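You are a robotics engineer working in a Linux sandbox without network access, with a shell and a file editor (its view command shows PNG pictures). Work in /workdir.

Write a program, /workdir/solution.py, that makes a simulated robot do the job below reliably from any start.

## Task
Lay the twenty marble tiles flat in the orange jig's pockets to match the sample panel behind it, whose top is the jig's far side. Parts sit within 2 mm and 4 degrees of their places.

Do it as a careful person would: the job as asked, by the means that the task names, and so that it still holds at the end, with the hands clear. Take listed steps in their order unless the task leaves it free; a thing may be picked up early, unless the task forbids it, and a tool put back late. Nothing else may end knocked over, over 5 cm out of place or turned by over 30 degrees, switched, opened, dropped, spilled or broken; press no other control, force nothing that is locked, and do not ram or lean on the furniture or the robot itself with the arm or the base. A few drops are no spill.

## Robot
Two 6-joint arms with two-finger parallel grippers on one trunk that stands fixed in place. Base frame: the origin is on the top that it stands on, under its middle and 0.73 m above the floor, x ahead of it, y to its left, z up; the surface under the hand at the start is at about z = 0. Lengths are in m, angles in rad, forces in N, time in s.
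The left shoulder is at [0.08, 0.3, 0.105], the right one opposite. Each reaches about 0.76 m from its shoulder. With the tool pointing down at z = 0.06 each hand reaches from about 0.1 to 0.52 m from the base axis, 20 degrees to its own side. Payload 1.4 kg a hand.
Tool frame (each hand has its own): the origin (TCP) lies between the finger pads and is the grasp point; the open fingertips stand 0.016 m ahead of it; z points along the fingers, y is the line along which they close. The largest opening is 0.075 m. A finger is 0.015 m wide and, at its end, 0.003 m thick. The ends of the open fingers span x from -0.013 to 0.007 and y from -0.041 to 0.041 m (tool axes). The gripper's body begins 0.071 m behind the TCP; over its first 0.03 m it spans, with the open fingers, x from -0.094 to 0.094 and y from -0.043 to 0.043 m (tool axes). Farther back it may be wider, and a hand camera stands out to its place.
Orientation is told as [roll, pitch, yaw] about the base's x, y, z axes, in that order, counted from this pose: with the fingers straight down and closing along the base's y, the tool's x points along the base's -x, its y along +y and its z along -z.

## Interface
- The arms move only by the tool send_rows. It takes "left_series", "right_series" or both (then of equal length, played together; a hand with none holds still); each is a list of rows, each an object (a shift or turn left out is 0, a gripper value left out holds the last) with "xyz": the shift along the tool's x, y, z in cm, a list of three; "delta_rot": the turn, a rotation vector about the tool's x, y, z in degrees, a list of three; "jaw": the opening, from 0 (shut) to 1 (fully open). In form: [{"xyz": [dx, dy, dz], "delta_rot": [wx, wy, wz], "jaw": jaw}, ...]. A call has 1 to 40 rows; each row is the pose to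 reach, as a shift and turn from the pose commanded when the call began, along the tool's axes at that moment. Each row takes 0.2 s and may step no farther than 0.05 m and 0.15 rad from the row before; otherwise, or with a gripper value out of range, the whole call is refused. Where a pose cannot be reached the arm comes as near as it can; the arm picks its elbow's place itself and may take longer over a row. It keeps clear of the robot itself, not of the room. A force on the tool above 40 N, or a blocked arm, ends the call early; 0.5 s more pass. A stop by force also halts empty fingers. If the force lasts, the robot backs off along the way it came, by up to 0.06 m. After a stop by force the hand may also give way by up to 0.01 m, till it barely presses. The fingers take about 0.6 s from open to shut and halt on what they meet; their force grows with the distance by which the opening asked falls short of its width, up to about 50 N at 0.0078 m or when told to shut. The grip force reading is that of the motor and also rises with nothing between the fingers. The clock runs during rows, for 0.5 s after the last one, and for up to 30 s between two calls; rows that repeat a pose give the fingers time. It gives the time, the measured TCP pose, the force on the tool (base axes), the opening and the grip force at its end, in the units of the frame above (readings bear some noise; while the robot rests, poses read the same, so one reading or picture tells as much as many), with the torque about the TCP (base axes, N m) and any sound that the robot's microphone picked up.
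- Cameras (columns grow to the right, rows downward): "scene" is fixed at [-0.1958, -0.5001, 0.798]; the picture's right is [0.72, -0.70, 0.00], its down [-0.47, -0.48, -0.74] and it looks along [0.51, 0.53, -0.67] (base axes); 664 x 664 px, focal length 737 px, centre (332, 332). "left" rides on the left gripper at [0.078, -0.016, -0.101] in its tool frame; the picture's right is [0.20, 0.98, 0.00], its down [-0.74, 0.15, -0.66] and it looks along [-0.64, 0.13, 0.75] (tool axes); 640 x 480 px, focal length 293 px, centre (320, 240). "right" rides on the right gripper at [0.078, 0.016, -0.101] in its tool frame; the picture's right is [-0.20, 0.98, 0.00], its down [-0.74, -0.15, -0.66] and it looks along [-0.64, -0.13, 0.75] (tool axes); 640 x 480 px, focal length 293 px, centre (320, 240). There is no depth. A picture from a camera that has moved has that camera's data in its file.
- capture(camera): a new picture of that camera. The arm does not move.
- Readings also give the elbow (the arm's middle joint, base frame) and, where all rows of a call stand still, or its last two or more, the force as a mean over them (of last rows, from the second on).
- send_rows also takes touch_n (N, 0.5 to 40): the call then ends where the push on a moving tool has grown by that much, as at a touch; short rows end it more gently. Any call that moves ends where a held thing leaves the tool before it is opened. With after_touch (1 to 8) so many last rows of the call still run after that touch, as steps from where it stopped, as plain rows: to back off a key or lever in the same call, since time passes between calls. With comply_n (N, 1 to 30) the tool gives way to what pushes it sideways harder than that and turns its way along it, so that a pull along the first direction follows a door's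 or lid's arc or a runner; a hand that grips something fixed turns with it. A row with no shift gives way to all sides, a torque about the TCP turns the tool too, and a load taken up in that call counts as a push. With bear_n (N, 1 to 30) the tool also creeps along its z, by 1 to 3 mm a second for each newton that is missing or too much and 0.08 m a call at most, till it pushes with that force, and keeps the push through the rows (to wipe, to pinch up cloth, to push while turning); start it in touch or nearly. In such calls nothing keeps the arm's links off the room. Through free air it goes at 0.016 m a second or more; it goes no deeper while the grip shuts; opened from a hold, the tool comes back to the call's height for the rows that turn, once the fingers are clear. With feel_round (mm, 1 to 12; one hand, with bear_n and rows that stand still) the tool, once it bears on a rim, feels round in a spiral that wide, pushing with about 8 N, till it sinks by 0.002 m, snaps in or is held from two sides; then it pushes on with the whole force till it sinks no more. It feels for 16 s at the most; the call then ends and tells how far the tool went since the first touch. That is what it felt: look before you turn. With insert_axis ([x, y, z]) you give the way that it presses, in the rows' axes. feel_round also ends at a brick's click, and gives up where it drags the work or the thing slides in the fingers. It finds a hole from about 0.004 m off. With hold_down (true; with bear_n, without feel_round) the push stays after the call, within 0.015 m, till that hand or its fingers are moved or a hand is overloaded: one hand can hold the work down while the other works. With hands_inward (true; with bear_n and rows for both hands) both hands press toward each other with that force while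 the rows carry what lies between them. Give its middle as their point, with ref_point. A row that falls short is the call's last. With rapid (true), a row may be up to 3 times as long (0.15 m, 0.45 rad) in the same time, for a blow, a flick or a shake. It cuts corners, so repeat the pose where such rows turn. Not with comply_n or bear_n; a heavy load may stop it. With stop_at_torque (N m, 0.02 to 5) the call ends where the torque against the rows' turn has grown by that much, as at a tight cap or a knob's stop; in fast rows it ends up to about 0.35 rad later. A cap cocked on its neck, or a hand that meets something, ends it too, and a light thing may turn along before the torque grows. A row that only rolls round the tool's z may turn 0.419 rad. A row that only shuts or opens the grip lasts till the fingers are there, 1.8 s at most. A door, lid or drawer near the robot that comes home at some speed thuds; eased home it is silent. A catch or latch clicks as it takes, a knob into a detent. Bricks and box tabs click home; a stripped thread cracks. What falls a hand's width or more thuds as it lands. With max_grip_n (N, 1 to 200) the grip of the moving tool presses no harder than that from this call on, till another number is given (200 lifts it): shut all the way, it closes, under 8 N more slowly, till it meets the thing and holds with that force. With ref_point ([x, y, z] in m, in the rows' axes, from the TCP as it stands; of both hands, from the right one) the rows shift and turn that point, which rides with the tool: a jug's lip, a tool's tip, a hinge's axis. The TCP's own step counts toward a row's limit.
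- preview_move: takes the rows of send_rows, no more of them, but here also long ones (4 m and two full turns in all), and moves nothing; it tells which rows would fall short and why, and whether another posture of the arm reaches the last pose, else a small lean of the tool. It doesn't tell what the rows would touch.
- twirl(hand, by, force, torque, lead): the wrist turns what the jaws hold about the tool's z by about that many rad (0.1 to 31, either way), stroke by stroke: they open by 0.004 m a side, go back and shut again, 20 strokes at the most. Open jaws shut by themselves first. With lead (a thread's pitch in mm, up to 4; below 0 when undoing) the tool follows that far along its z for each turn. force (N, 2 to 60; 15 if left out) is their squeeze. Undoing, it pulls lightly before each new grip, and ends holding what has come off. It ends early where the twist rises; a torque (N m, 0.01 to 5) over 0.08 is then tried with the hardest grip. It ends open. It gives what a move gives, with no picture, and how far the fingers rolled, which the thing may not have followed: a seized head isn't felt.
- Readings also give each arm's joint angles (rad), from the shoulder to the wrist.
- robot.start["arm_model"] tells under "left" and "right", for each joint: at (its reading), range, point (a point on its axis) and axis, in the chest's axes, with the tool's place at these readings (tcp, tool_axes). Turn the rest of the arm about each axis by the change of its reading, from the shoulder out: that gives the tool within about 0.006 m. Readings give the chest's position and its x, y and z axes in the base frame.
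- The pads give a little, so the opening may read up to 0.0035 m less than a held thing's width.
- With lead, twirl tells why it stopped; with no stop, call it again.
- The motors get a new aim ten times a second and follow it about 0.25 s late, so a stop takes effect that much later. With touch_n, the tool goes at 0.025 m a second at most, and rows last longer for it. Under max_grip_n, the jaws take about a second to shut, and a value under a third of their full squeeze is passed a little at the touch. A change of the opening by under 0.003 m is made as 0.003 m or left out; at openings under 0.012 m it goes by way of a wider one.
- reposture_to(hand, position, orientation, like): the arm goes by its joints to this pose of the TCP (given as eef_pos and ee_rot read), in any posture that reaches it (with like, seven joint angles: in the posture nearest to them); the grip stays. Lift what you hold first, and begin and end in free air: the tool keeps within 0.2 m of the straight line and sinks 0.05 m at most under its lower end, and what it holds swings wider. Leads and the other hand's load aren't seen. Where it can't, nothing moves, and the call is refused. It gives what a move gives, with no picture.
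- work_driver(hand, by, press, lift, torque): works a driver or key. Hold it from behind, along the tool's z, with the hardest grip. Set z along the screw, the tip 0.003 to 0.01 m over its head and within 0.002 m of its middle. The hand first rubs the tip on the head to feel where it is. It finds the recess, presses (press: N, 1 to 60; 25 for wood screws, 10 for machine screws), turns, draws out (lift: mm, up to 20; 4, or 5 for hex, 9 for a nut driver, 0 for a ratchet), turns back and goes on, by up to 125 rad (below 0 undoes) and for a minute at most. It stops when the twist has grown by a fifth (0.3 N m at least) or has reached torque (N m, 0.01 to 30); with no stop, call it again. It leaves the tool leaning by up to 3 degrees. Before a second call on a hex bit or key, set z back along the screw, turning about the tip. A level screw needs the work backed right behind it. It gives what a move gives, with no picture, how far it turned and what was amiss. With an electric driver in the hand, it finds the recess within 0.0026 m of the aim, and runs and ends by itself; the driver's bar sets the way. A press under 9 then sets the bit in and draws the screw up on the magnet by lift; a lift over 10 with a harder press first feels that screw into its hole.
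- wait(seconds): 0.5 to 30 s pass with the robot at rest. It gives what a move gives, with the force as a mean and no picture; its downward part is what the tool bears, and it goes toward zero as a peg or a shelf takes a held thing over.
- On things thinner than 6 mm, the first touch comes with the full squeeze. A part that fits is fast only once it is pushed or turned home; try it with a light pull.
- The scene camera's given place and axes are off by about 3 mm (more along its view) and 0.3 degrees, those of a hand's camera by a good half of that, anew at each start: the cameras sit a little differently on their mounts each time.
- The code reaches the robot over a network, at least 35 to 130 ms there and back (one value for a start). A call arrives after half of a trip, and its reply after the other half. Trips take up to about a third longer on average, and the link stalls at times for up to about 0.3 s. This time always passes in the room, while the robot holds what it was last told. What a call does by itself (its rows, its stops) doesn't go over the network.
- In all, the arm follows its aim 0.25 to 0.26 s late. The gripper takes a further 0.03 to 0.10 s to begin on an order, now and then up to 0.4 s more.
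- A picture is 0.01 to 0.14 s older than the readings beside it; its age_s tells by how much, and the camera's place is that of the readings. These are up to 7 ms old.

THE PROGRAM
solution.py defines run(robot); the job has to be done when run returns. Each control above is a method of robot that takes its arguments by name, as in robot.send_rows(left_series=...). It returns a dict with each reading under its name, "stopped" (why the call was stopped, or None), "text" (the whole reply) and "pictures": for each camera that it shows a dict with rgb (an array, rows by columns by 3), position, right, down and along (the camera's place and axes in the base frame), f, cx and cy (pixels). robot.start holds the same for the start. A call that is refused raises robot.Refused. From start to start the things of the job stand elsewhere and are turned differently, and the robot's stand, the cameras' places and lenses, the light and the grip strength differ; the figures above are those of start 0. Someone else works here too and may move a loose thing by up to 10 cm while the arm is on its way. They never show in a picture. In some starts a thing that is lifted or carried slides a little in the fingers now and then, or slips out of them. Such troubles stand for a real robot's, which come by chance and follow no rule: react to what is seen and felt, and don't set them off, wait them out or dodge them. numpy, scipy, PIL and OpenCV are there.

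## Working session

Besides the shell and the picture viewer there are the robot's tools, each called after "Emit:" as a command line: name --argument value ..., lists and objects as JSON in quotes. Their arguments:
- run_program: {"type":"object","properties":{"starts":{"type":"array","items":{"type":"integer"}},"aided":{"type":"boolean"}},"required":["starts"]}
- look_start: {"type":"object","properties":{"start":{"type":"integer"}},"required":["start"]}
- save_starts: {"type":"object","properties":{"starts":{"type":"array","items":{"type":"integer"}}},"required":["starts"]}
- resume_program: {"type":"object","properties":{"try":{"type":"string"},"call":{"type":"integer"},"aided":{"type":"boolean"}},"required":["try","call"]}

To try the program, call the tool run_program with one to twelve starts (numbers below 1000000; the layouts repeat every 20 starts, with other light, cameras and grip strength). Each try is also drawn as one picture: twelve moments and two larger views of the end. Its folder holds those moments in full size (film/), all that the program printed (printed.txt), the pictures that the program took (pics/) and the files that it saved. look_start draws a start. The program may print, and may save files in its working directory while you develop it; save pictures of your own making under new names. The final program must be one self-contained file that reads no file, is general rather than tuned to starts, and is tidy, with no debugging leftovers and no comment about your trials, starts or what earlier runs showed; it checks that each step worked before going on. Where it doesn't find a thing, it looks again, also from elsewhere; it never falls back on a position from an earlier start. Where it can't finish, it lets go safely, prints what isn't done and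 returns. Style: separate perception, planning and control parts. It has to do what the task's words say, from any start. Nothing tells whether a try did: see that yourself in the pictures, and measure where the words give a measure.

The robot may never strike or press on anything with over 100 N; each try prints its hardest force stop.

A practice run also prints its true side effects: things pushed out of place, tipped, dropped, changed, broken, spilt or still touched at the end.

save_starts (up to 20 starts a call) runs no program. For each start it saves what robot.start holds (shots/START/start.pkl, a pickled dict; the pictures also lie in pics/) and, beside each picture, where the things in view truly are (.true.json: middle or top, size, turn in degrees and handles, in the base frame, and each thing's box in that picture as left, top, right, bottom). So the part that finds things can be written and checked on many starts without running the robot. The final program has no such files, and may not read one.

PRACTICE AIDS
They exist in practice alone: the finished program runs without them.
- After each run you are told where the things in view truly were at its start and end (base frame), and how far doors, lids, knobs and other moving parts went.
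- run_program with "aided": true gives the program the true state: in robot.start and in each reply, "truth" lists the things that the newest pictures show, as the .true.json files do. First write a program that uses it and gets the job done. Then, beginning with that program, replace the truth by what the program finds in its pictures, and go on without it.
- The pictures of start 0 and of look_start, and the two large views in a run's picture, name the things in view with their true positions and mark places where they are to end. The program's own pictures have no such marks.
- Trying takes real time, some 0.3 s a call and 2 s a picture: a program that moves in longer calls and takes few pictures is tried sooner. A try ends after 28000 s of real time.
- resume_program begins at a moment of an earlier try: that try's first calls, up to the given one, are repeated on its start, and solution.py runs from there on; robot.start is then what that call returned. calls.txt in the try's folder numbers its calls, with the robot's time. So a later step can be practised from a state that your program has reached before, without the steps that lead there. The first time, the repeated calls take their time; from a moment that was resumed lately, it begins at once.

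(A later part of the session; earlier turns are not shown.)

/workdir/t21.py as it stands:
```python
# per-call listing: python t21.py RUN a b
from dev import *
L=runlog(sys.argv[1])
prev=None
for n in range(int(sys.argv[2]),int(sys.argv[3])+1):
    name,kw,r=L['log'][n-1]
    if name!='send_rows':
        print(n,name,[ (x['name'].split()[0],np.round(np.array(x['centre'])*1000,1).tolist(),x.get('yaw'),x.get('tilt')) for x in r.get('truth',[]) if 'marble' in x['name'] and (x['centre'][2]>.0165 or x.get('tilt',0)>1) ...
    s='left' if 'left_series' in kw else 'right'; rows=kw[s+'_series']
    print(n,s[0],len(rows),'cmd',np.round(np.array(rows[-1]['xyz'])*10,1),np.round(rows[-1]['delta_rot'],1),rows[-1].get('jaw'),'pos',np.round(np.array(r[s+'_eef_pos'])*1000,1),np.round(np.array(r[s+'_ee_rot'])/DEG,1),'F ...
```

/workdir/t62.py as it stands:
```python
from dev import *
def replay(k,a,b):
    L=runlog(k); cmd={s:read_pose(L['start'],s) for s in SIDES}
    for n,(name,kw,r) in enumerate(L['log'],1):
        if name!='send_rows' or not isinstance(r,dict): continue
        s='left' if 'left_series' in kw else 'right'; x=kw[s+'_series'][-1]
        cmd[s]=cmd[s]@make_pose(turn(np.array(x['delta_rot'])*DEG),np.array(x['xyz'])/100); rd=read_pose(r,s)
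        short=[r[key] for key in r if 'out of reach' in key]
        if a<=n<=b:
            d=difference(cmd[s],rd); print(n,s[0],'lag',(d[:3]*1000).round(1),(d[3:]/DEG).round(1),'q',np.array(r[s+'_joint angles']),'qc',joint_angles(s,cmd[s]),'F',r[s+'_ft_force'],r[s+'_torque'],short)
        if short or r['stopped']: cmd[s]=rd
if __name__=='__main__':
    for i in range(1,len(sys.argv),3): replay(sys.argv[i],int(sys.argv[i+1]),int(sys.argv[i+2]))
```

View /workdir/v/a.png

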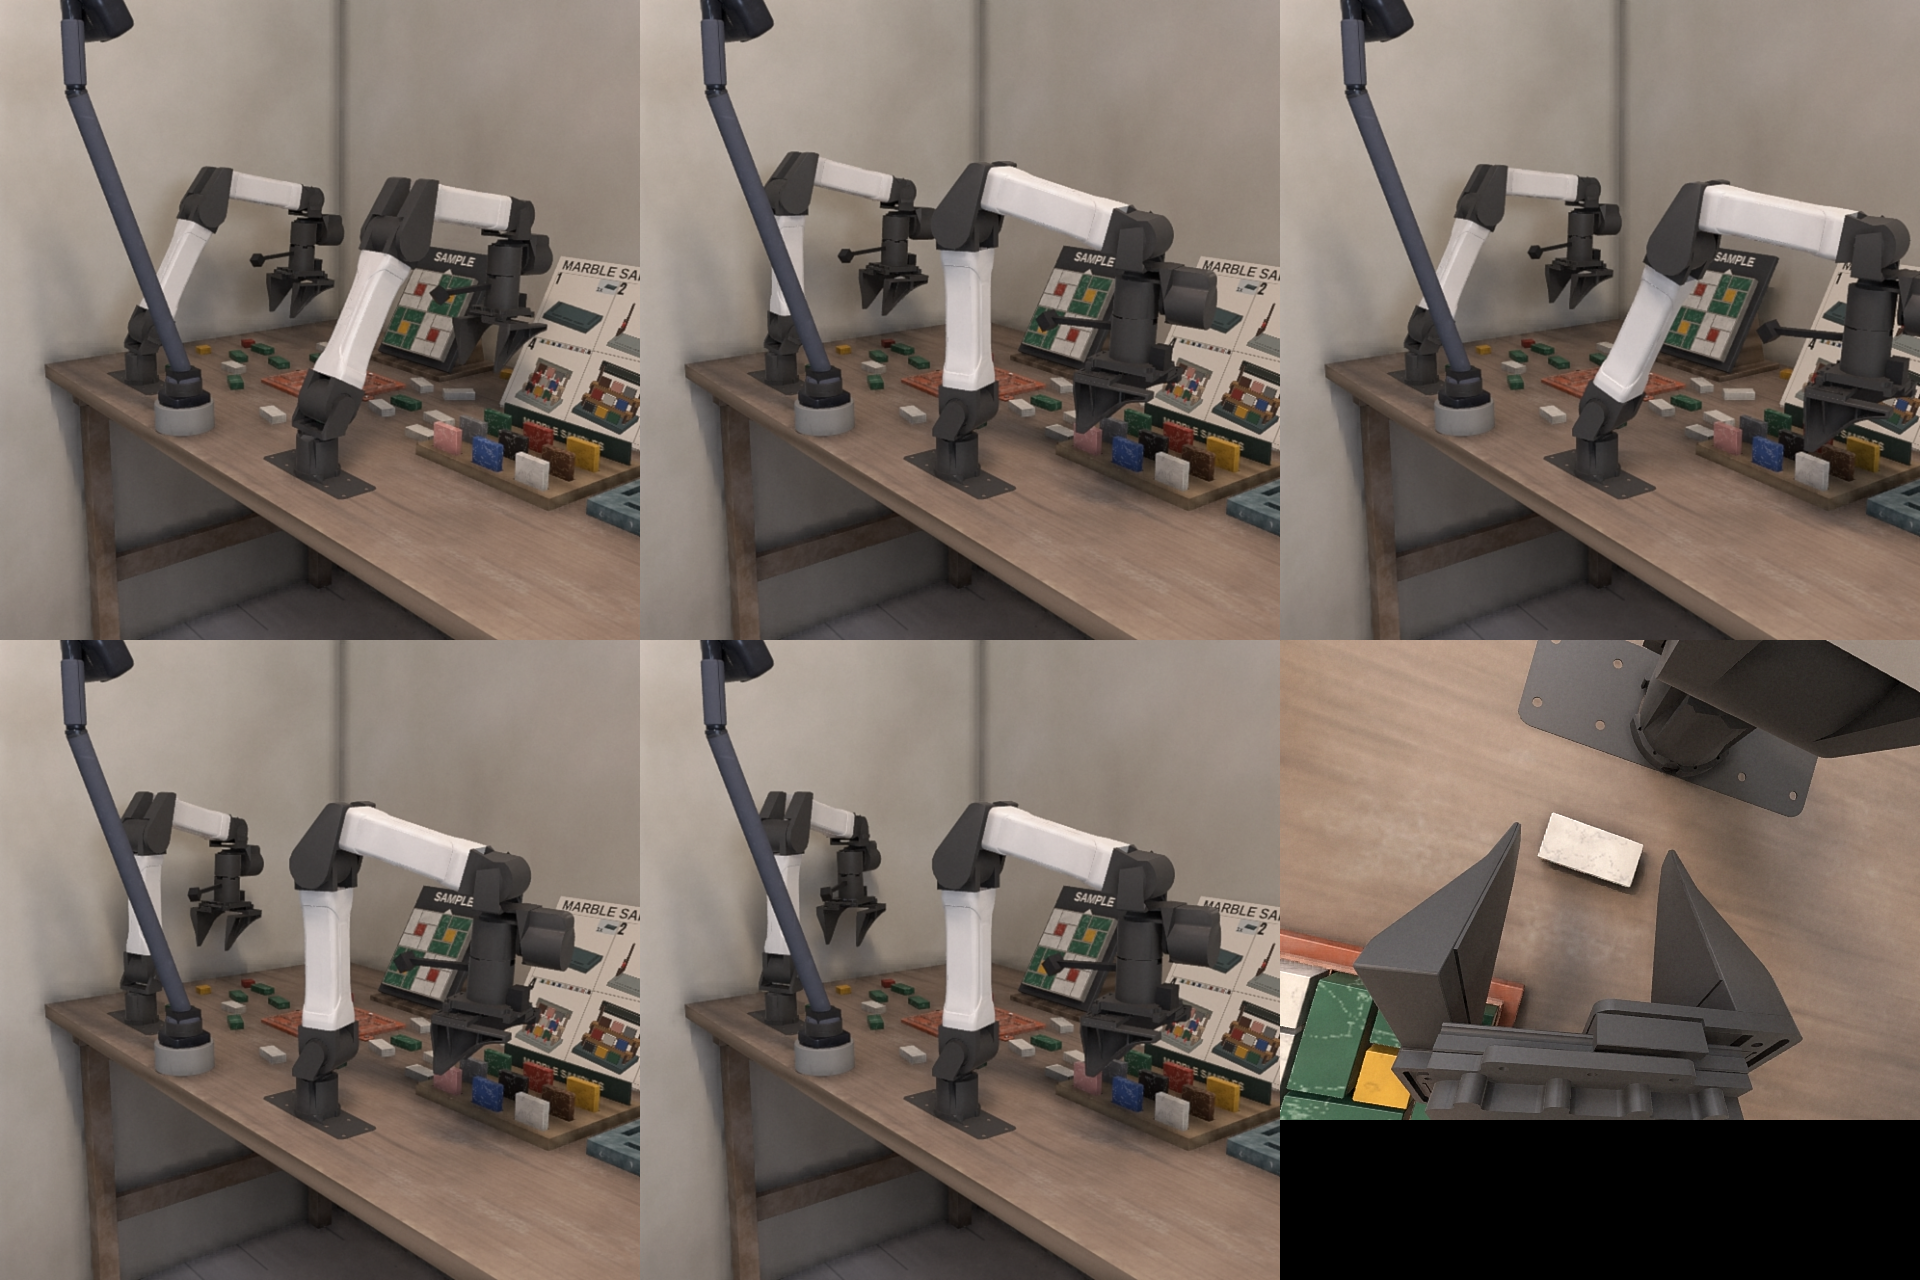

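```bash
cd /workdir; python t62.py 23:96 1 480 | awk '$2=="l"' | python -c "
import sys,re
last=None
for l in sys.stdin:
    m=re.match(r'(\d+) l lag \[(.*?)\] \[(.*?)\] q \[(.*?)\] qc \[(.*?)\]',l); q=list(map(float,m[4].split())); qc=list(map(float,m[5].split()))
    e=round(q[4]-qc[3],2)
    if last is None or abs(e-last)>.025 or int(m[1])>460: print(l.strip()[:210],e); last=e
"; python t21.py 23:96 468 476; ls runs/023_start44/film
```

```text
1 l lag [-0.7  0.3  1. ] [ 0.3 -0.   0.4] q [-0.35 -0.03  0.    1.84  1.33  1.57 -0.  ] qc [ 0.35 -0.03  1.84  1.34 -0.    0.  ] F [1.3, 0.6, 0.3] [0.05, -0.03, -0.07] [] -0.01
142 l lag [   5.  -154.8    1.8] [   2.5   -5.  -108.2] q [0.34 0.29 0.   1.73 1.06 1.55 0.64] qc [-0.83  0.65  1.19  1.24 -0.03 -0.76] F [1.8, -1.3, 0.6] [-0.02, -0.02, -0.03] [] -0.18
143 l lag [-0.6 -0.6  1.6] [ 0.  -0.1 -0.1] q [0.34 0.27 0.   1.56 1.25 1.55 0.64] qc [-0.34  0.27  1.56  1.25 -0.02  0.64] F [-0.4, 0.5, -1.1] [-0.03, -0.02, -0.01] [] 0.0
464 l lag [-1.3 -0.1  1.3] [ 0.2 -0.  -0.1] q [ 0.39  0.12  0.    1.96  0.86  1.43 -0.68] qc [-0.4   0.12  1.96  0.87 -0.14 -0.68] F [-1.3, 0.9, -0.5] [0.01, 0.04, 0.01] [] -0.01
466 l lag [-1.  -0.2 -0.8] [ 0.2 -0.3 -0. ] q [ 0.4   0.12  0.    1.99  0.84  1.43 -0.68] qc [-0.4   0.12  2.    0.83 -0.14 -0.68] F [1.0, 0.2, 0.0] [0.04, 0.0, -0.02] [] 0.01
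467 l lag [-0.7 -1.3 -1.4] [ 0.1  0.2 -0.1] q [ 0.4   0.13  0.    2.05  0.75  1.44 -0.68] qc [-0.4   0.14  2.05  0.75 -0.13 -0.68] F [-0.1, -0.2, 0.0] [-0.02, 0.02, -0.05] [] 0.0
469 l lag [-0.2 -1.2 -0.8] [-0.1  0.  -0. ] q [ 0.4   0.14  0.    2.05  0.75  1.44 -0.68] qc [-0.4   0.15  2.05  0.75 -0.14 -0.67] F [-1.1, 0.1, -0.2] [-0.04, -0.03, -0.04] [] 0.0
470 l lag [ 0.  -0.5 -0.9] [-0.1  0.1 -0. ] q [ 0.41  0.14  0.    2.05  0.75  1.44 -0.68] qc [-0.4   0.15  2.05  0.75 -0.14 -0.67] F [0.8, -0.4, 0.5] [-0.01, -0.02, 0.01] [] 0.0
471 l lag [ 0.9 -0.6  4.4] [-0.2 -0.6 -0.1] q [ 0.41  0.11  0.    1.95  0.89  1.44 -0.67] qc [-0.41  0.1   1.94  0.9  -0.13 -0.67] F [-0.2, -0.1, -2.0] [-0.02, -0.02, 0.0] [] -0.01
472 l lag [-1.4 -1.   0.8] [ 0.1 -0.1 -0.1] q [0.7  0.81 0.   0.89 1.24 1.65 0.67] qc [-0.7   0.81  0.89  1.24  0.08  0.67] F [2.8, -2.3, 1.2] [0.03, 0.02, -0.04] [] 0.0
474 l lag [-16.9  14.6  -0.5] [ 3.2  4.3 -0.1] q [0.67 1.04 0.   0.52 1.41 1.55 0.65] qc [-0.67  1.04  0.52  1.5  -0.02  0.64] F [-2.1, 1.6, -2.2] [-0.13, -0.13, 0.02] [] -0.09
475 l lag [-20.4  17.1   7. ] [3.7 5.  0. ] q [0.67 1.03 0.   0.57 1.42 1.55 0.64] qc [-0.66  1.04  0.54  1.55 -0.03  0.64] F [1.2, -0.7, -0.8] [-0.18, -0.23, 0.05] [] -0.13
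476 l lag [-20.8  15.    6.8] [3.8 4.7 0. ] q [0.66 1.01 0.   0.61 1.42 1.55 0.64] qc [-0.66  1.02  0.57  1.56 -0.02  0.64] F [2.6, -2.7, -0.9] [-0.15, -0.17, 0.01] [] -0.14
477 l lag [-19.4  13.9   8.4] [ 3.6  4.4 -0. ] q [0.66 1.   0.   0.61 1.43 1.55 0.64] qc [-0.67  1.02  0.56  1.56 -0.02  0.64] F [0.2, -0.3, -1.0] [-0.14, -0.19, 0.0] [] -0.13
478 l lag [-20.9  15.    6.2] [ 4.   5.  -0.1] q [0.66 1.   0.   0.6  1.42 1.55 0.64] qc [-0.67  1.03  0.53  1.58 -0.02  0.64] F [2.9, -1.6, -1.3] [-0.18, -0.19, -0.04] [] -0.16
479 l lag [-18.1  13.6   8.5] [ 3.5  4.3 -0. ] q [0.67 1.   0.   0.62 1.43 1.55 0.64] qc [-0.67  1.02  0.55  1.57 -0.02  0.64] F [-0.7, 1.9, -0.5] [-0.11, -0.22, -0.01] [] -0.14
480 l lag [-18.2  12.6   9.9] [ 3.5  4.3 -0.1] q [0.66 1.   0.   0.62 1.43 1.55 0.64] qc [-0.67  1.03  0.53  1.58 -0.02  0.64] F [-0.2, 0.1, -1.9] [-0.18, -0.21, -0.05] ['row 1 (row 1: joint 4 at its end (1 is  -0.15
468 capture []
469 l 1 cmd [-0.3 -0.4  1. ] [ 0.2  0.1 -0.1] None pos [343.7 184.8  28.5] [  1.2 -13.7 -62.7] F [-1.1, 0.1, -0.2] w 0.0714 0.0 
470 l 1 cmd [-0.  0. -0.] [-0. -0.  0.] 0.0 pos [343.5 184.1  28.6] [  1.3 -13.7 -62.8] F [0.8, -0.4, 0.5] w 0.0567 17.1 
471 l 7 cmd [ -8.9   0.3 -36.5] [-0.2  0.1  0. ] None pos [342.2 184.   60.9] [  0.8 -13.2 -62.6] F [-0.2, -0.1, -2.0] w 0.0565 16.0 
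472 l 12 cmd [-208.5  -30.4   43.7] [ -9.1   0.2 -60.4] None pos [415.8 -18.6  70.7] [ -3.9 -11.8  -0.7] F [2.8, -2.3, 1.2] w 0.0565 15.6 
473 capture []
474 l 2 cmd [ 2.1  1.9 13.8] [-0.   9.2  0. ] None pos [432.2 -33.3  57.9] [-6.9 -7.1 -1.1] F [-2.1, 1.6, -2.2] w 0.0565 16.3 
475 l 6 cmd [11.7 10.7  0. ] [-2.2  3.2 -0.1] None pos [424.4 -24.8  49.2] [-5.1 -4.7 -1.4] F [1.2, -0.7, -0.8] w 0.0565 16.6 
476 l 2 cmd [ 3.1  4.8 -4.9] [-0.7  0.1 -0.1] None pos [421.8 -17.7  54.2] [-4.5 -4.3 -1.3] F [2.6, -2.7, -0.9] w 0.0565 16.6 
00_0s.png
01_41s.png
02_83s.png
03_123s.png
04_181s.png
05_253s.png
06_353s.png
07_486s.png
08_675s.png
09_796s.png
10_933s.png
11_1095s.png
```

```bash
cd /workdir && wc -l parts/*.py && cat parts/f_control.py
```

```text
   215 parts/a_head.py
   108 parts/a_kin.py
   463 parts/b_percept.py
   220 parts/b_psearch.py
   101 parts/b_qjig.py
    95 parts/c_calib.py
   204 parts/d_bench.py
   332 parts/e_plan.py
   165 parts/f_control.py
   489 parts/g_job.py
    79 parts/z_dev.py
    16 parts/zz_stress.py
  2487 total


# ======================================================================================
# Control
# ======================================================================================

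GRIP_FORCE = 20
MOST_ROWS = 40
LAG_LIMIT = np.array([15 * MM, 15 * MM, 20 * MM, 3 * DEG, 3 * DEG, 3 * DEG])
# How a tile lies between the fingers, in the tool's axes: as it was gripped, and after it has slid.
GRIP_SPREAD = spread(1 * MM, 0.5 * MM, 1 * MM, 0.5 * DEG, 1.5 * DEG, 0.6 * DEG)
SLIDE_SPREAD = spread(3 * MM, 0.5 * MM, 2.5 * MM, 0.5 * DEG, 5 * DEG, 0.6 * DEG)


class Setback(Exception):
    """A step that didn't work out; the job goes on from wherever that left it."""


class Slip(Setback):
    """A tile has left the fingers about here."""

    def __init__(self, tile):
        super().__init__(f"a {tile.colour} tile slipped out of the fingers")
        self.tile = tile


def read_pose(reply, side):
    return make_pose(Rotation.from_euler("xyz", reply[side + "_ee_rot"]).as_matrix() @ TOOL_DOWN, reply[side + "_eef_pos"])


def paced(poses, stride, swivel=0.11):
    """Rows along a path, evenly paced but for a gentle start and end."""
    poses = np.array(poses)
    steps = difference(poses[1:], poses[:-1])
    lengths = np.maximum(np.linalg.norm(steps[:, :3], axis=1) / stride, np.linalg.norm(steps[:, 3:], axis=1) / swivel)
    marks = np.r_[0, np.cumsum(lengths + 1e-6)]
    strides = np.ones(int(np.ceil(marks[-1])))
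    if len(strides) > 2:
        strides = np.r_[0.4, strides, 0.3]
    places = np.interp(np.cumsum(strides) / strides.sum() * marks[-1], marks, np.arange(len(poses)))
    index = np.minimum(places.astype(int), len(steps) - 1)
    return nudge(poses[index], steps[index] * (places - index)[:, None])


class Hand:
    """One arm with its gripper and camera. Poses given to it are true ones, not read ones."""

    def __init__(self, robot, side):
        self.robot, self.side = robot, side
        self.command, self.lag = read_pose(robot.start, side), np.zeros(6)
        self.calibration = Calibration(side, self.command)
        self.note(robot.start)
        picture = robot.start["pictures"][side]
        self.stated_mount = inverse(self.read) @ stated_pose(picture)
        self.mount, self.mount_quality = self.stated_mount, 0.0
        self.load, self.load_shows = None, False
        self.check_mount(picture)

    def check_mount(self, picture):
        """Takes the camera's place on the hand from this picture if the fingers show better in it than before."""
        mount, quality = fit_mount(picture, self.mount, self.opening)
        if quality > self.mount_quality:
            self.mount, self.mount_quality = mount, quality

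    def note(self, reply):
        self.read, self.opening = read_pose(reply, self.side), reply[self.side + "_gripper_width"]
        self.squeezes = reply[self.side + "_gripper_force"] > 4
        self.calibration.follow(self.read)

    @property
    def pose(self):
        return self.calibration.true_pose(self.read)

    def outline(self):
        """Points of the fingers and of their load, in the tool's frame."""
        return np.concatenate([finger_points(self.opening)] + ([self.load.corners()] if self.load else []))

    def play(self, commands, opening=None, **options):
        """Sends commanded poses as rows, in one call, and checks how it ended."""
        steps = difference(inverse(self.command) @ np.array(commands), np.eye(4))
        rows = [{"xyz": (step[:3] * 100).tolist(), "delta_rot": (step[3:] / DEG).tolist()} for step in steps]
        if opening is not None:
            rows = [dict(row, jaw=float(np.clip(opening / MAX_OPENING, 0, 1))) for row in rows]
        try:
            reply = self.robot.send_rows(**{self.side + "_series": rows}, **options)
        except self.robot.Refused as refusal:
            raise Setback(f"a move was refused: {refusal}") from refusal
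        self.note(reply)
        fell_short = any(key.startswith(self.side + " hand out of reach") for key in reply)
        self.command, self.lag = (self.read, np.zeros(6)) if reply["stopped"] or fell_short else (commands[-1], self.lag)
        if self.load and not self.grips(grip_width(self.load, inverse(self.load.pose))):
            fallen, self.load = self.load_in_world(), None
            raise Slip(fallen)
        if reply["stopped"] or fell_short:
            raise Setback(reply["stopped"] or f"the {self.side} hand fell short")

    def move(self, poses, opening=None, touching=False):
        """Goes through these poses; in free air it learns by how much the soft arm trails its command."""
        commands = [nudge(self.calibration.read_pose(pose), self.lag) for pose in poses]
        for first in range(0, len(commands), MOST_ROWS):
            self.play(commands[first:first + MOST_ROWS], opening)
        if not touching:
            self.lag = np.clip(self.lag + 0.7 * (difference(self.command, self.read) - self.lag), -LAG_LIMIT, LAG_LIMIT)

    def shift(self, goal, stride=12 * MM, **options):
        self.move(paced([self.pose, goal], stride), **options)

    def miss(self, goal):
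        """How far the fingertips are from where the goal has them: sideways, counting the turn, and in height."""
        step = carried_step(self.pose[:3, 3], apply(self.pose, [0, 0, TIP + 5 * MM])) @ difference(goal, self.pose)
        return np.linalg.norm(step[:2]) + 0.02 * abs(step[5]), abs(step[2])

    def settle(self, goal, sideways, upright):
        """Corrects the pose till it is so near the goal; tells whether it had to move."""
        for tries in range(10):
            if np.all(np.array(self.miss(goal)) < np.array([sideways, upright]) * (1 + 0.08 * tries)):
                return tries > 0
            self.shift(goal, 7 * MM)
        if max(self.miss(goal)) > 4 * MM:
            raise Setback(f"the {self.side} hand is held off its place")
        return True

    def set_opening(self, opening):
        self.play([self.command], opening, max_grip_n=GRIP_FORCE)

    def grips(self, width):
        return self.squeezes and self.opening > width - 4.5 * MM

    def release(self, room):
        self.load = None
        self.set_opening(self.opening + room)

    def take(self, tile):
        """Notes that the shut fingers hold this tile, which they have squared up and centred."""
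        pose = inverse(self.pose) @ tile.face_up().pose
        across = np.argmax(np.abs(pose[1, :3]))
        rotation = turn(np.cross(pose[:3, across] * np.sign(pose[1, across]), [0, 1, 0])) @ pose[:3, :3]
        self.load = Tile(tile.colour, make_pose(rotation, pose[:3, 3] * [1, 0, 1]), GRIP_SPREAD)

    def in_base_axes(self, covariance):
        axes = np.kron(np.eye(2), self.pose[:3, :3])
        return axes @ covariance @ axes.T

    def load_in_world(self):
        return self.load.moved_to(self.pose @ self.load.prior[0], self.in_base_axes(GRIP_SPREAD))

    def learn(self, view, held):
        """Takes over where a fitted picture has the camera and the held tile."""
        self.calibration.learn(self.mount, view)
        self.load_shows = held is not None and held.match > 0 and held.match + held.support > 0.8
        if self.load_shows:
            self.load.pose = self.mount @ inverse(view.pose) @ held.pose
            self.load.prior = self.mount @ inverse(view.prior[0]) @ held.prior[0], GRIP_SPREAD

    def capture(self):
        picture = self.robot.capture(camera=self.side)["pictures"][self.side]
        self.read = stated_pose(picture) @ inverse(self.stated_mount)
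        self.calibration.follow(self.read)
        return picture

    def view_of(self, picture):
        """The picture with the pose that the calibration expects of the camera."""
        view = View(picture, *self.calibration.expect(self.mount)[:2])
        view.cover_hand(self.mount, self.opening)
        return view
```

```bash
cd /workdir && cat parts/a_head.py parts/a_kin.py
```

```text
"""Lay twenty marble tiles in the jig's pockets so that they match the sample panel.

The file has four parts: geometry, perception, planning and control; run() ties them together.
Lengths are in m and angles in rad. Poses are 4 x 4 matrices in the robot's base frame.
"""
import copy
import functools
import itertools
from collections import namedtuple

import cv2
import numpy as np
from scipy.optimize import linear_sum_assignment
from scipy.spatial.transform import Rotation


# ======================================================================================
# Geometry
# ======================================================================================

MM = 0.001
DEG = np.pi / 180
SIDES = ("left", "right")


# ---- Poses ---------------------------------------------------------------------------

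inverse = np.linalg.inv


def turn(vector):
    vector = np.asarray(vector, float)
    return Rotation.from_rotvec(vector.reshape(-1, 3)).as_matrix().reshape(vector.shape[:-1] + (3, 3))


def turn_x(angle):
    return turn(np.multiply.outer(angle, [1, 0, 0]))


def turn_y(angle):
    return turn(np.multiply.outer(angle, [0, 1, 0]))


def turn_z(angle):
    return turn(np.multiply.outer(angle, [0, 0, 1]))


def make_pose(rotation=np.eye(3), position=(0, 0, 0)):
    pose = np.zeros(np.broadcast_shapes(np.shape(rotation)[:-2], np.shape(position)[:-1]) + (4, 4))
    pose[..., :3, :3], pose[..., :3, 3], pose[..., 3, 3] = rotation, position, 1
    return pose


def apply(pose, points):
    shift = pose[..., :3, 3] if np.ndim(points) == 1 else pose[..., None, :3, 3]
    return np.asarray(points) @ np.swapaxes(pose[..., :3, :3], -1, -2) + shift


def nudge(pose, step):
    """The pose shifted by step[:3] and turned about its own origin by step[3:]."""
    return make_pose(turn(step[..., 3:]) @ pose[..., :3, :3], pose[..., :3, 3] + step[..., :3])


def difference(goal, pose):
    """The step that nudges pose onto goal."""
    rotation = Rotation.from_matrix(goal[..., :3, :3] @ np.swapaxes(pose[..., :3, :3], -1, -2))
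    return np.concatenate([goal[..., :3, 3] - pose[..., :3, 3], rotation.as_rotvec()], -1)


def carried_step(start, end):
    """The matrix that turns a nudge about one point into the same motion as a nudge about another."""
    matrix = np.eye(6)
    matrix[:3, 3:] = np.cross(np.eye(3), end - start).T
    return matrix


def raised(pose, height):
    return make_pose(position=np.multiply.outer(height, [0, 0, 1])) @ pose


def yaw_of(pose):
    return np.arctan2(pose[..., 1, 0], pose[..., 0, 0])


def spread(*sigmas):
    """A covariance with these standard deviations."""
    return np.diag(np.square(sigmas))


def flat_spread(shift, yaw):
    """The covariance of a thing that is known to lie flat."""
    return spread(shift, shift, 0.03 * MM, 0.03 * DEG, 0.03 * DEG, yaw)


class Box:
    def __init__(self, pose, half):
        self.pose, self.half = pose, np.asarray(half)

    @staticmethod
    def between(frame, low, high):
        return Box(frame @ make_pose(position=np.add(low, high) / 2), np.subtract(high, low) / 2)

    @property
    def xy(self):
        return self.pose[:2, 3]

    def corners(self):
        return apply(self.pose, np.array(list(itertools.product((-1, 1), repeat=3))) * self.half)

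    def distance(self, points):
        """Distance of points from the surface, below zero inside."""
        beyond = np.abs(apply(inverse(self.pose), points)) - self.half
        return np.linalg.norm(np.maximum(beyond, 0), axis=-1) + np.minimum(beyond.max(-1), 0)


# ---- Tiles, jig and workstation ------------------------------------------------------

PITCH = 30 * MM
TILE_HEIGHT = 15 * MM
LONG = (57 * MM, 27 * MM, TILE_HEIGHT)
SQUARE = (27 * MM, 27 * MM, TILE_HEIGHT)
TILE_SIZES = {"white": LONG, "green": LONG, "red": SQUARE, "yellow": SQUARE}

FLOOR = 8 * MM
RIB_TOP = 13 * MM
LAID_TOP = FLOOR + TILE_HEIGHT
PLATE = np.array([[-100, -100], [110, -100], [110, 100], [-100, 100]]) * MM

# Pockets as (row, column, rows, columns); row 0 is the far side, column 0 the left one.
PINWHEEL = [(0, 0, 2, 1), (0, 1, 1, 2), (1, 2, 2, 1), (2, 0, 1, 2), (1, 1, 1, 1)]
POCKETS = [(r + top, c + left, h, w) for top in (0, 3) for left in (0, 3) for r, c, h, w in PINWHEEL]


class Tile(Box):
    """A tile: its colour, the pose of its middle and how well that is known.

    Its z is the axis nearest to upright, so a tile that stands on an edge has its size in another order.
    """

    def __init__(self, colour, pose, covariance=None, size=None):
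        self.size = size or TILE_SIZES[colour]
        super().__init__(pose, np.array(self.size) / 2)
        self.colour, self.covariance = colour, covariance
        self.prior = pose, covariance
        self.match, self.support, self.seen = 0.0, 0.0, 0

    def moved_to(self, pose, covariance):
        return Tile(self.colour, pose, covariance, self.size)

    @property
    def lies_flat(self):
        return self.size[2] == TILE_HEIGHT

    @property
    def is_stray(self):
        """Whether it lies otherwise than flat on the bench."""
        return self.pose[2, 3] > TILE_HEIGHT / 2 + MM

    def face_up(self):
        """The same tile with its size in the usual order, and its upper broad face as its top."""
        length, _, normal = self.pose[:3, np.argsort(-self.half, kind="stable")].T
        normal = np.copysign(1, normal[2]) * normal
        return Tile(self.colour, make_pose(np.c_[length, np.cross(normal, length), normal], self.pose[:3, 3]))

    @property
    def symmetry(self):
        return np.pi / 2 if self.half[0] == self.half[1] else np.pi

    def alike(self, pose):
        """All poses in which the tile fills the same space as in this one."""
        return pose @ make_pose(turn_z(np.arange(0, 1.99 * np.pi, self.symmetry)))


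def pocket_pose(jig, pocket):
    """The pose of a tile that lies in this pocket."""
    row, column, rows, columns = pocket
    middle = [(3 - row - rows / 2) * PITCH, (3 - column - columns / 2) * PITCH, FLOOR + TILE_HEIGHT / 2]
    return jig @ make_pose(turn_z(np.pi / 2 if columns > rows else 0), middle)


def rib_segments():
    """The middle lines of the ribs' tops in the jig's frame, cell by cell."""
    ends = set()
    for row, column, rows, columns in POCKETS:
        for r in range(row, row + rows):
            ends |= {((r, c), (r + 1, c)) for c in (column, column + columns)}
        for c in range(column, column + columns):
            ends |= {((r, c), (r, c + 1)) for r in (row, row + rows)}
    flat = (3 - np.array(sorted(ends))) * PITCH
    return np.concatenate([flat, np.full((len(flat), 2, 1), RIB_TOP)], axis=2)


RIBS = rib_segments()
PANEL_MIDDLE = np.array([0.254, 0, 0.12])


def over_jig(jig, xy, margin=0.0):
    local = (xy - jig[:2, 3]) @ jig[:2, :2]
    return np.all((local > PLATE.min(0) - margin) & (local < PLATE.max(0) + margin), axis=-1)


def jig_boxes(jig):
    """The bench, the jig's plate and the block that its ribs enclose."""
    return [Box.between(jig, (-2, -2, -0.05), (2, 2, 0)), Box.between(jig, (*PLATE.min(0), -0.05), (*PLATE.max(0), FLOOR)),
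            Box.between(jig, RIBS.min((0, 1)) * [1, 1, 0], RIBS.max((0, 1)))]


def furniture(jig):
    """Keep-out boxes for what is built round the jig: sample panel and its foot, board, display stand, walls."""
    return [Box.between(jig @ make_pose(turn_y(30 * DEG), (0.207, 0, 0)), (-0.018, -0.115, 0.01), (0.08, 0.115, 0.285)),
            Box.between(jig, (0.2, -0.115, -0.05), (0.37, 0.115, 0.014)),
            Box.between(jig @ make_pose(turn_y(28 * DEG), (0.173, 0, 0)), (0, -0.75, 0), (0.1, -0.285, 0.31)),
            Box.between(jig, (-0.115, -1.2, -0.05), (0.11, -0.378, 0.06)),
            Box.between(jig, (-1.0, 0.487, -0.1), (1.0, 1.0, 2.0)),
            Box.between(jig, (0.388, -2.0, -0.1), (1.0, 1.0, 2.0))]


# ---- The robot -----------------------------------------------------------------------

TOOL_DOWN = np.diag([-1.0, 1.0, -1.0])
TIP = 15.5 * MM
TIP_HALF_WIDTH = 5.8 * MM
MAX_OPENING = 75 * MM

ARM_BASES = {"left": np.array([0.06, 0.3, 0.105]), "right": np.array([0.06, -0.3, 0.105])}
OUTWARD = {"left": 1, "right": -1}
SHOULDER_OFFSET, UPPER_ARM, FOREARM, FOREARM_BEND, WRIST_LINK = 0.02, 0.264, 0.25224, 0.24017, 0.074
WRIST_IN_TOOL = np.array([-0.044, 0, -0.1662])
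JOINT_RANGES = np.array([[-2.2, 2.2], [-1.536, 2.059], [0.5, 3.054], [-1.536, 1.536], [-1.536, 1.536], [-2.059, 2.059]])

BASE_PLATES = [Box(make_pose(position=base * [1, 1, 0]), (0.037, 0.101, 0.02)) for base in ARM_BASES.values()]
# Spheres as (x, y, z, radius).
MAST = np.array([[0, 0, -0.01, 0.06], [0, 0, 0.05, 0.042]] + [[0.02 - 0.33 * z, 0, z, 0.03] for z in np.arange(0.1, 0.6, 0.05)])
GRIPPER = np.array([[-65, 30, -85, 26], [-65, -30, -85, 26], [-15, 30, -82, 24], [-15, -30, -82, 24], [82, 12, -106, 20],
                    [82, -12, -106, 20], [35, 0, -118, 20], [-44, 0, -120, 34], [-44, 0, -170, 34]]) * MM
GUARDED_HAND = np.array([[5, 41, -1, 16], [5, -41, -1, 16], [-19, 36, -22, 28], [-19, -36, -22, 28], [-1, 56, -58, 24],
                         [-1, -56, -58, 24], [-65, 48, -70, 34], [-65, -48, -70, 34], [89, 21, -126, 24]]) * MM


def other_side(side):
    return SIDES[side == "left"]


def joint_angles(side, pose):
    """The joint angles that give this tool pose, or that stretch the arm toward it."""
    wrist = apply(pose, WRIST_IN_TOOL) - ARM_BASES[side]
    swing = np.arctan2(wrist[..., 1], wrist[..., 0])
    rest = turn_z(-swing) @ pose[..., :3, :3] @ TOOL_DOWN
    lean, roll = np.arctan2(rest[..., 0, 2], rest[..., 2, 2]), -np.arcsin(np.clip(rest[..., 1, 2], -1, 1))
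    twist = np.arctan2(rest[..., 1, 0], rest[..., 1, 1])
    out = np.hypot(wrist[..., 0], wrist[..., 1]) - SHOULDER_OFFSET + WRIST_LINK * np.sin(lean)
    up = wrist[..., 2] + WRIST_LINK * np.cos(lean)
    span = np.clip(np.hypot(out, up), UPPER_ARM - FOREARM + MM, UPPER_ARM + FOREARM - 0.1 * MM)
    shoulder = np.arctan2(out, up) - np.arccos((UPPER_ARM ** 2 + span ** 2 - FOREARM ** 2) / (2 * UPPER_ARM * span))
    elbow = np.arccos((span ** 2 - UPPER_ARM ** 2 - FOREARM ** 2) / (2 * UPPER_ARM * FOREARM)) + FOREARM_BEND
    return np.stack([swing, shoulder, elbow, lean + np.pi - shoulder - elbow, roll, twist], -1)


def joint_axes(side, angles):
    """A point on each joint's axis, the axes, and the tool's pose at these joint angles."""
    swing, shoulder, elbow, wrist, roll, twist = np.moveaxis(angles, -1, 0)
    plane = turn_z(swing)
    lean = shoulder + elbow + wrist - np.pi
    upper, fore, down = ((plane @ turn_y(angle))[..., 2] for angle in (shoulder, shoulder + elbow - FOREARM_BEND, lean + np.pi))
    links = [0 * down, SHOULDER_OFFSET * plane[..., 0], UPPER_ARM * upper, FOREARM * fore, WRIST_LINK * down, 0 * down]
    points = ARM_BASES[side] + np.cumsum(np.stack(links, -2), axis=-2)
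    rolled = plane @ turn_y(lean) @ turn_x(roll)
    rotation = rolled @ turn_z(twist) @ TOOL_DOWN
    axes = np.stack([plane[..., 2], plane[..., 1], plane[..., 1], plane[..., 1], rolled[..., 0], rolled[..., 2]], -2)
    return points, axes, make_pose(rotation, points[..., 5, :] - rotation @ WRIST_IN_TOOL)


def joint_margin(angles):
    """How far the tightest joint is from its stop; below zero where the pose is out of reach."""
    return np.minimum(angles - JOINT_RANGES[:, 0], JOINT_RANGES[:, 1] - angles).min(-1)


def arm_spheres(side, pose):
    """Spheres round an arm at this tool pose: gripper and wrist first, upper arm and its post last."""
    points, axes, _ = joint_axes(side, joint_angles(side, pose))
    base, shoulder, elbow, pitch, wrist = np.moveaxis(points[..., :5, :], -2, 0)
    crook = elbow + 0.06 * np.cross(pitch - elbow, axes[..., 2, :]) / FOREARM
    parts = [(wrist + 0.052 * axes[..., 4, :], 0.038), (pitch, 0.042)]
    parts += [(crook + share * (pitch - crook), 0.036) for share in np.linspace(0, 0.8, 5)] + [(elbow, 0.052)]
    parts += [(shoulder + share * (elbow - shoulder), 0.04) for share in np.linspace(0.8, 0.2, 4)]
    parts += [(base, 0.048), (base - [0, 0, 0.06], 0.042)]
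    centres = np.concatenate([apply(pose, GRIPPER[:, :3]), np.stack([centre for centre, _ in parts], -2)], -2)
    radii = np.r_[GRIPPER[:, 3], [radius for _, radius in parts]]
    return np.concatenate([centres, np.broadcast_to(radii[:, None], centres.shape[:-1] + (1,))], -1)


HAND_SPHERES, UPPER_ARM_SPHERES, MOVING_SPHERES = slice(0, len(GRIPPER) + 1), slice(-6, None), slice(0, -2)


def sphere_gap(first, second):
    """The least gap between two sets of spheres."""
    between = np.linalg.norm(first[..., :, None, :3] - second[..., None, :, :3], axis=-1)
    return (between - first[..., :, None, 3] - second[..., None, :, 3]).min((-1, -2))


def base_gap(side, pose):
    """How far the hand stays from the zone round its own arm's base that the robot won't enter."""
    centres = apply(pose, GUARDED_HAND[:, :3] * [1, -OUTWARD[side], 1]) - ARM_BASES[side]
    foot = Box(make_pose(position=(0, 0, -0.105)), (0.002, 0.07, 0.047)).distance(centres) - 0.033
    return (np.minimum(foot, np.linalg.norm(centres, axis=-1) - 0.058) - GUARDED_HAND[:, 3]).min(-1)


def finger_sections(opening, side):
    """Cross-sections of one finger in the tool's frame, from its tip upward."""
    levels = [(15.6, -5.8, 6.6, 2.6, 2.6), (-11, -27.5, 6.8, 7.5, 5), (-48, -58, 8, 29, 12), (-71, -75, 10, 33, 20)]
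    sections = np.array([[[far, 0, z], [near, 0, z], [near, thick, z], [far, thin, z]]
                         for z, far, near, thick, thin in levels]) * MM
    return (sections + [0, opening / 2, 0]) * [1, side, 1]


def finger_points(opening):
    """Points on the outsides of both fingers in the tool's frame, closest together near the tips."""
    points = []
    for side in (-1, 1):
        tip, middle, root, _ = finger_sections(opening, side)
        for section in [*np.linspace(tip, middle, 5), (middle + root) / 2, root]:
            points += [section[:2], np.linspace(section[2], section[3], 4)]
    return np.concatenate(points)
```

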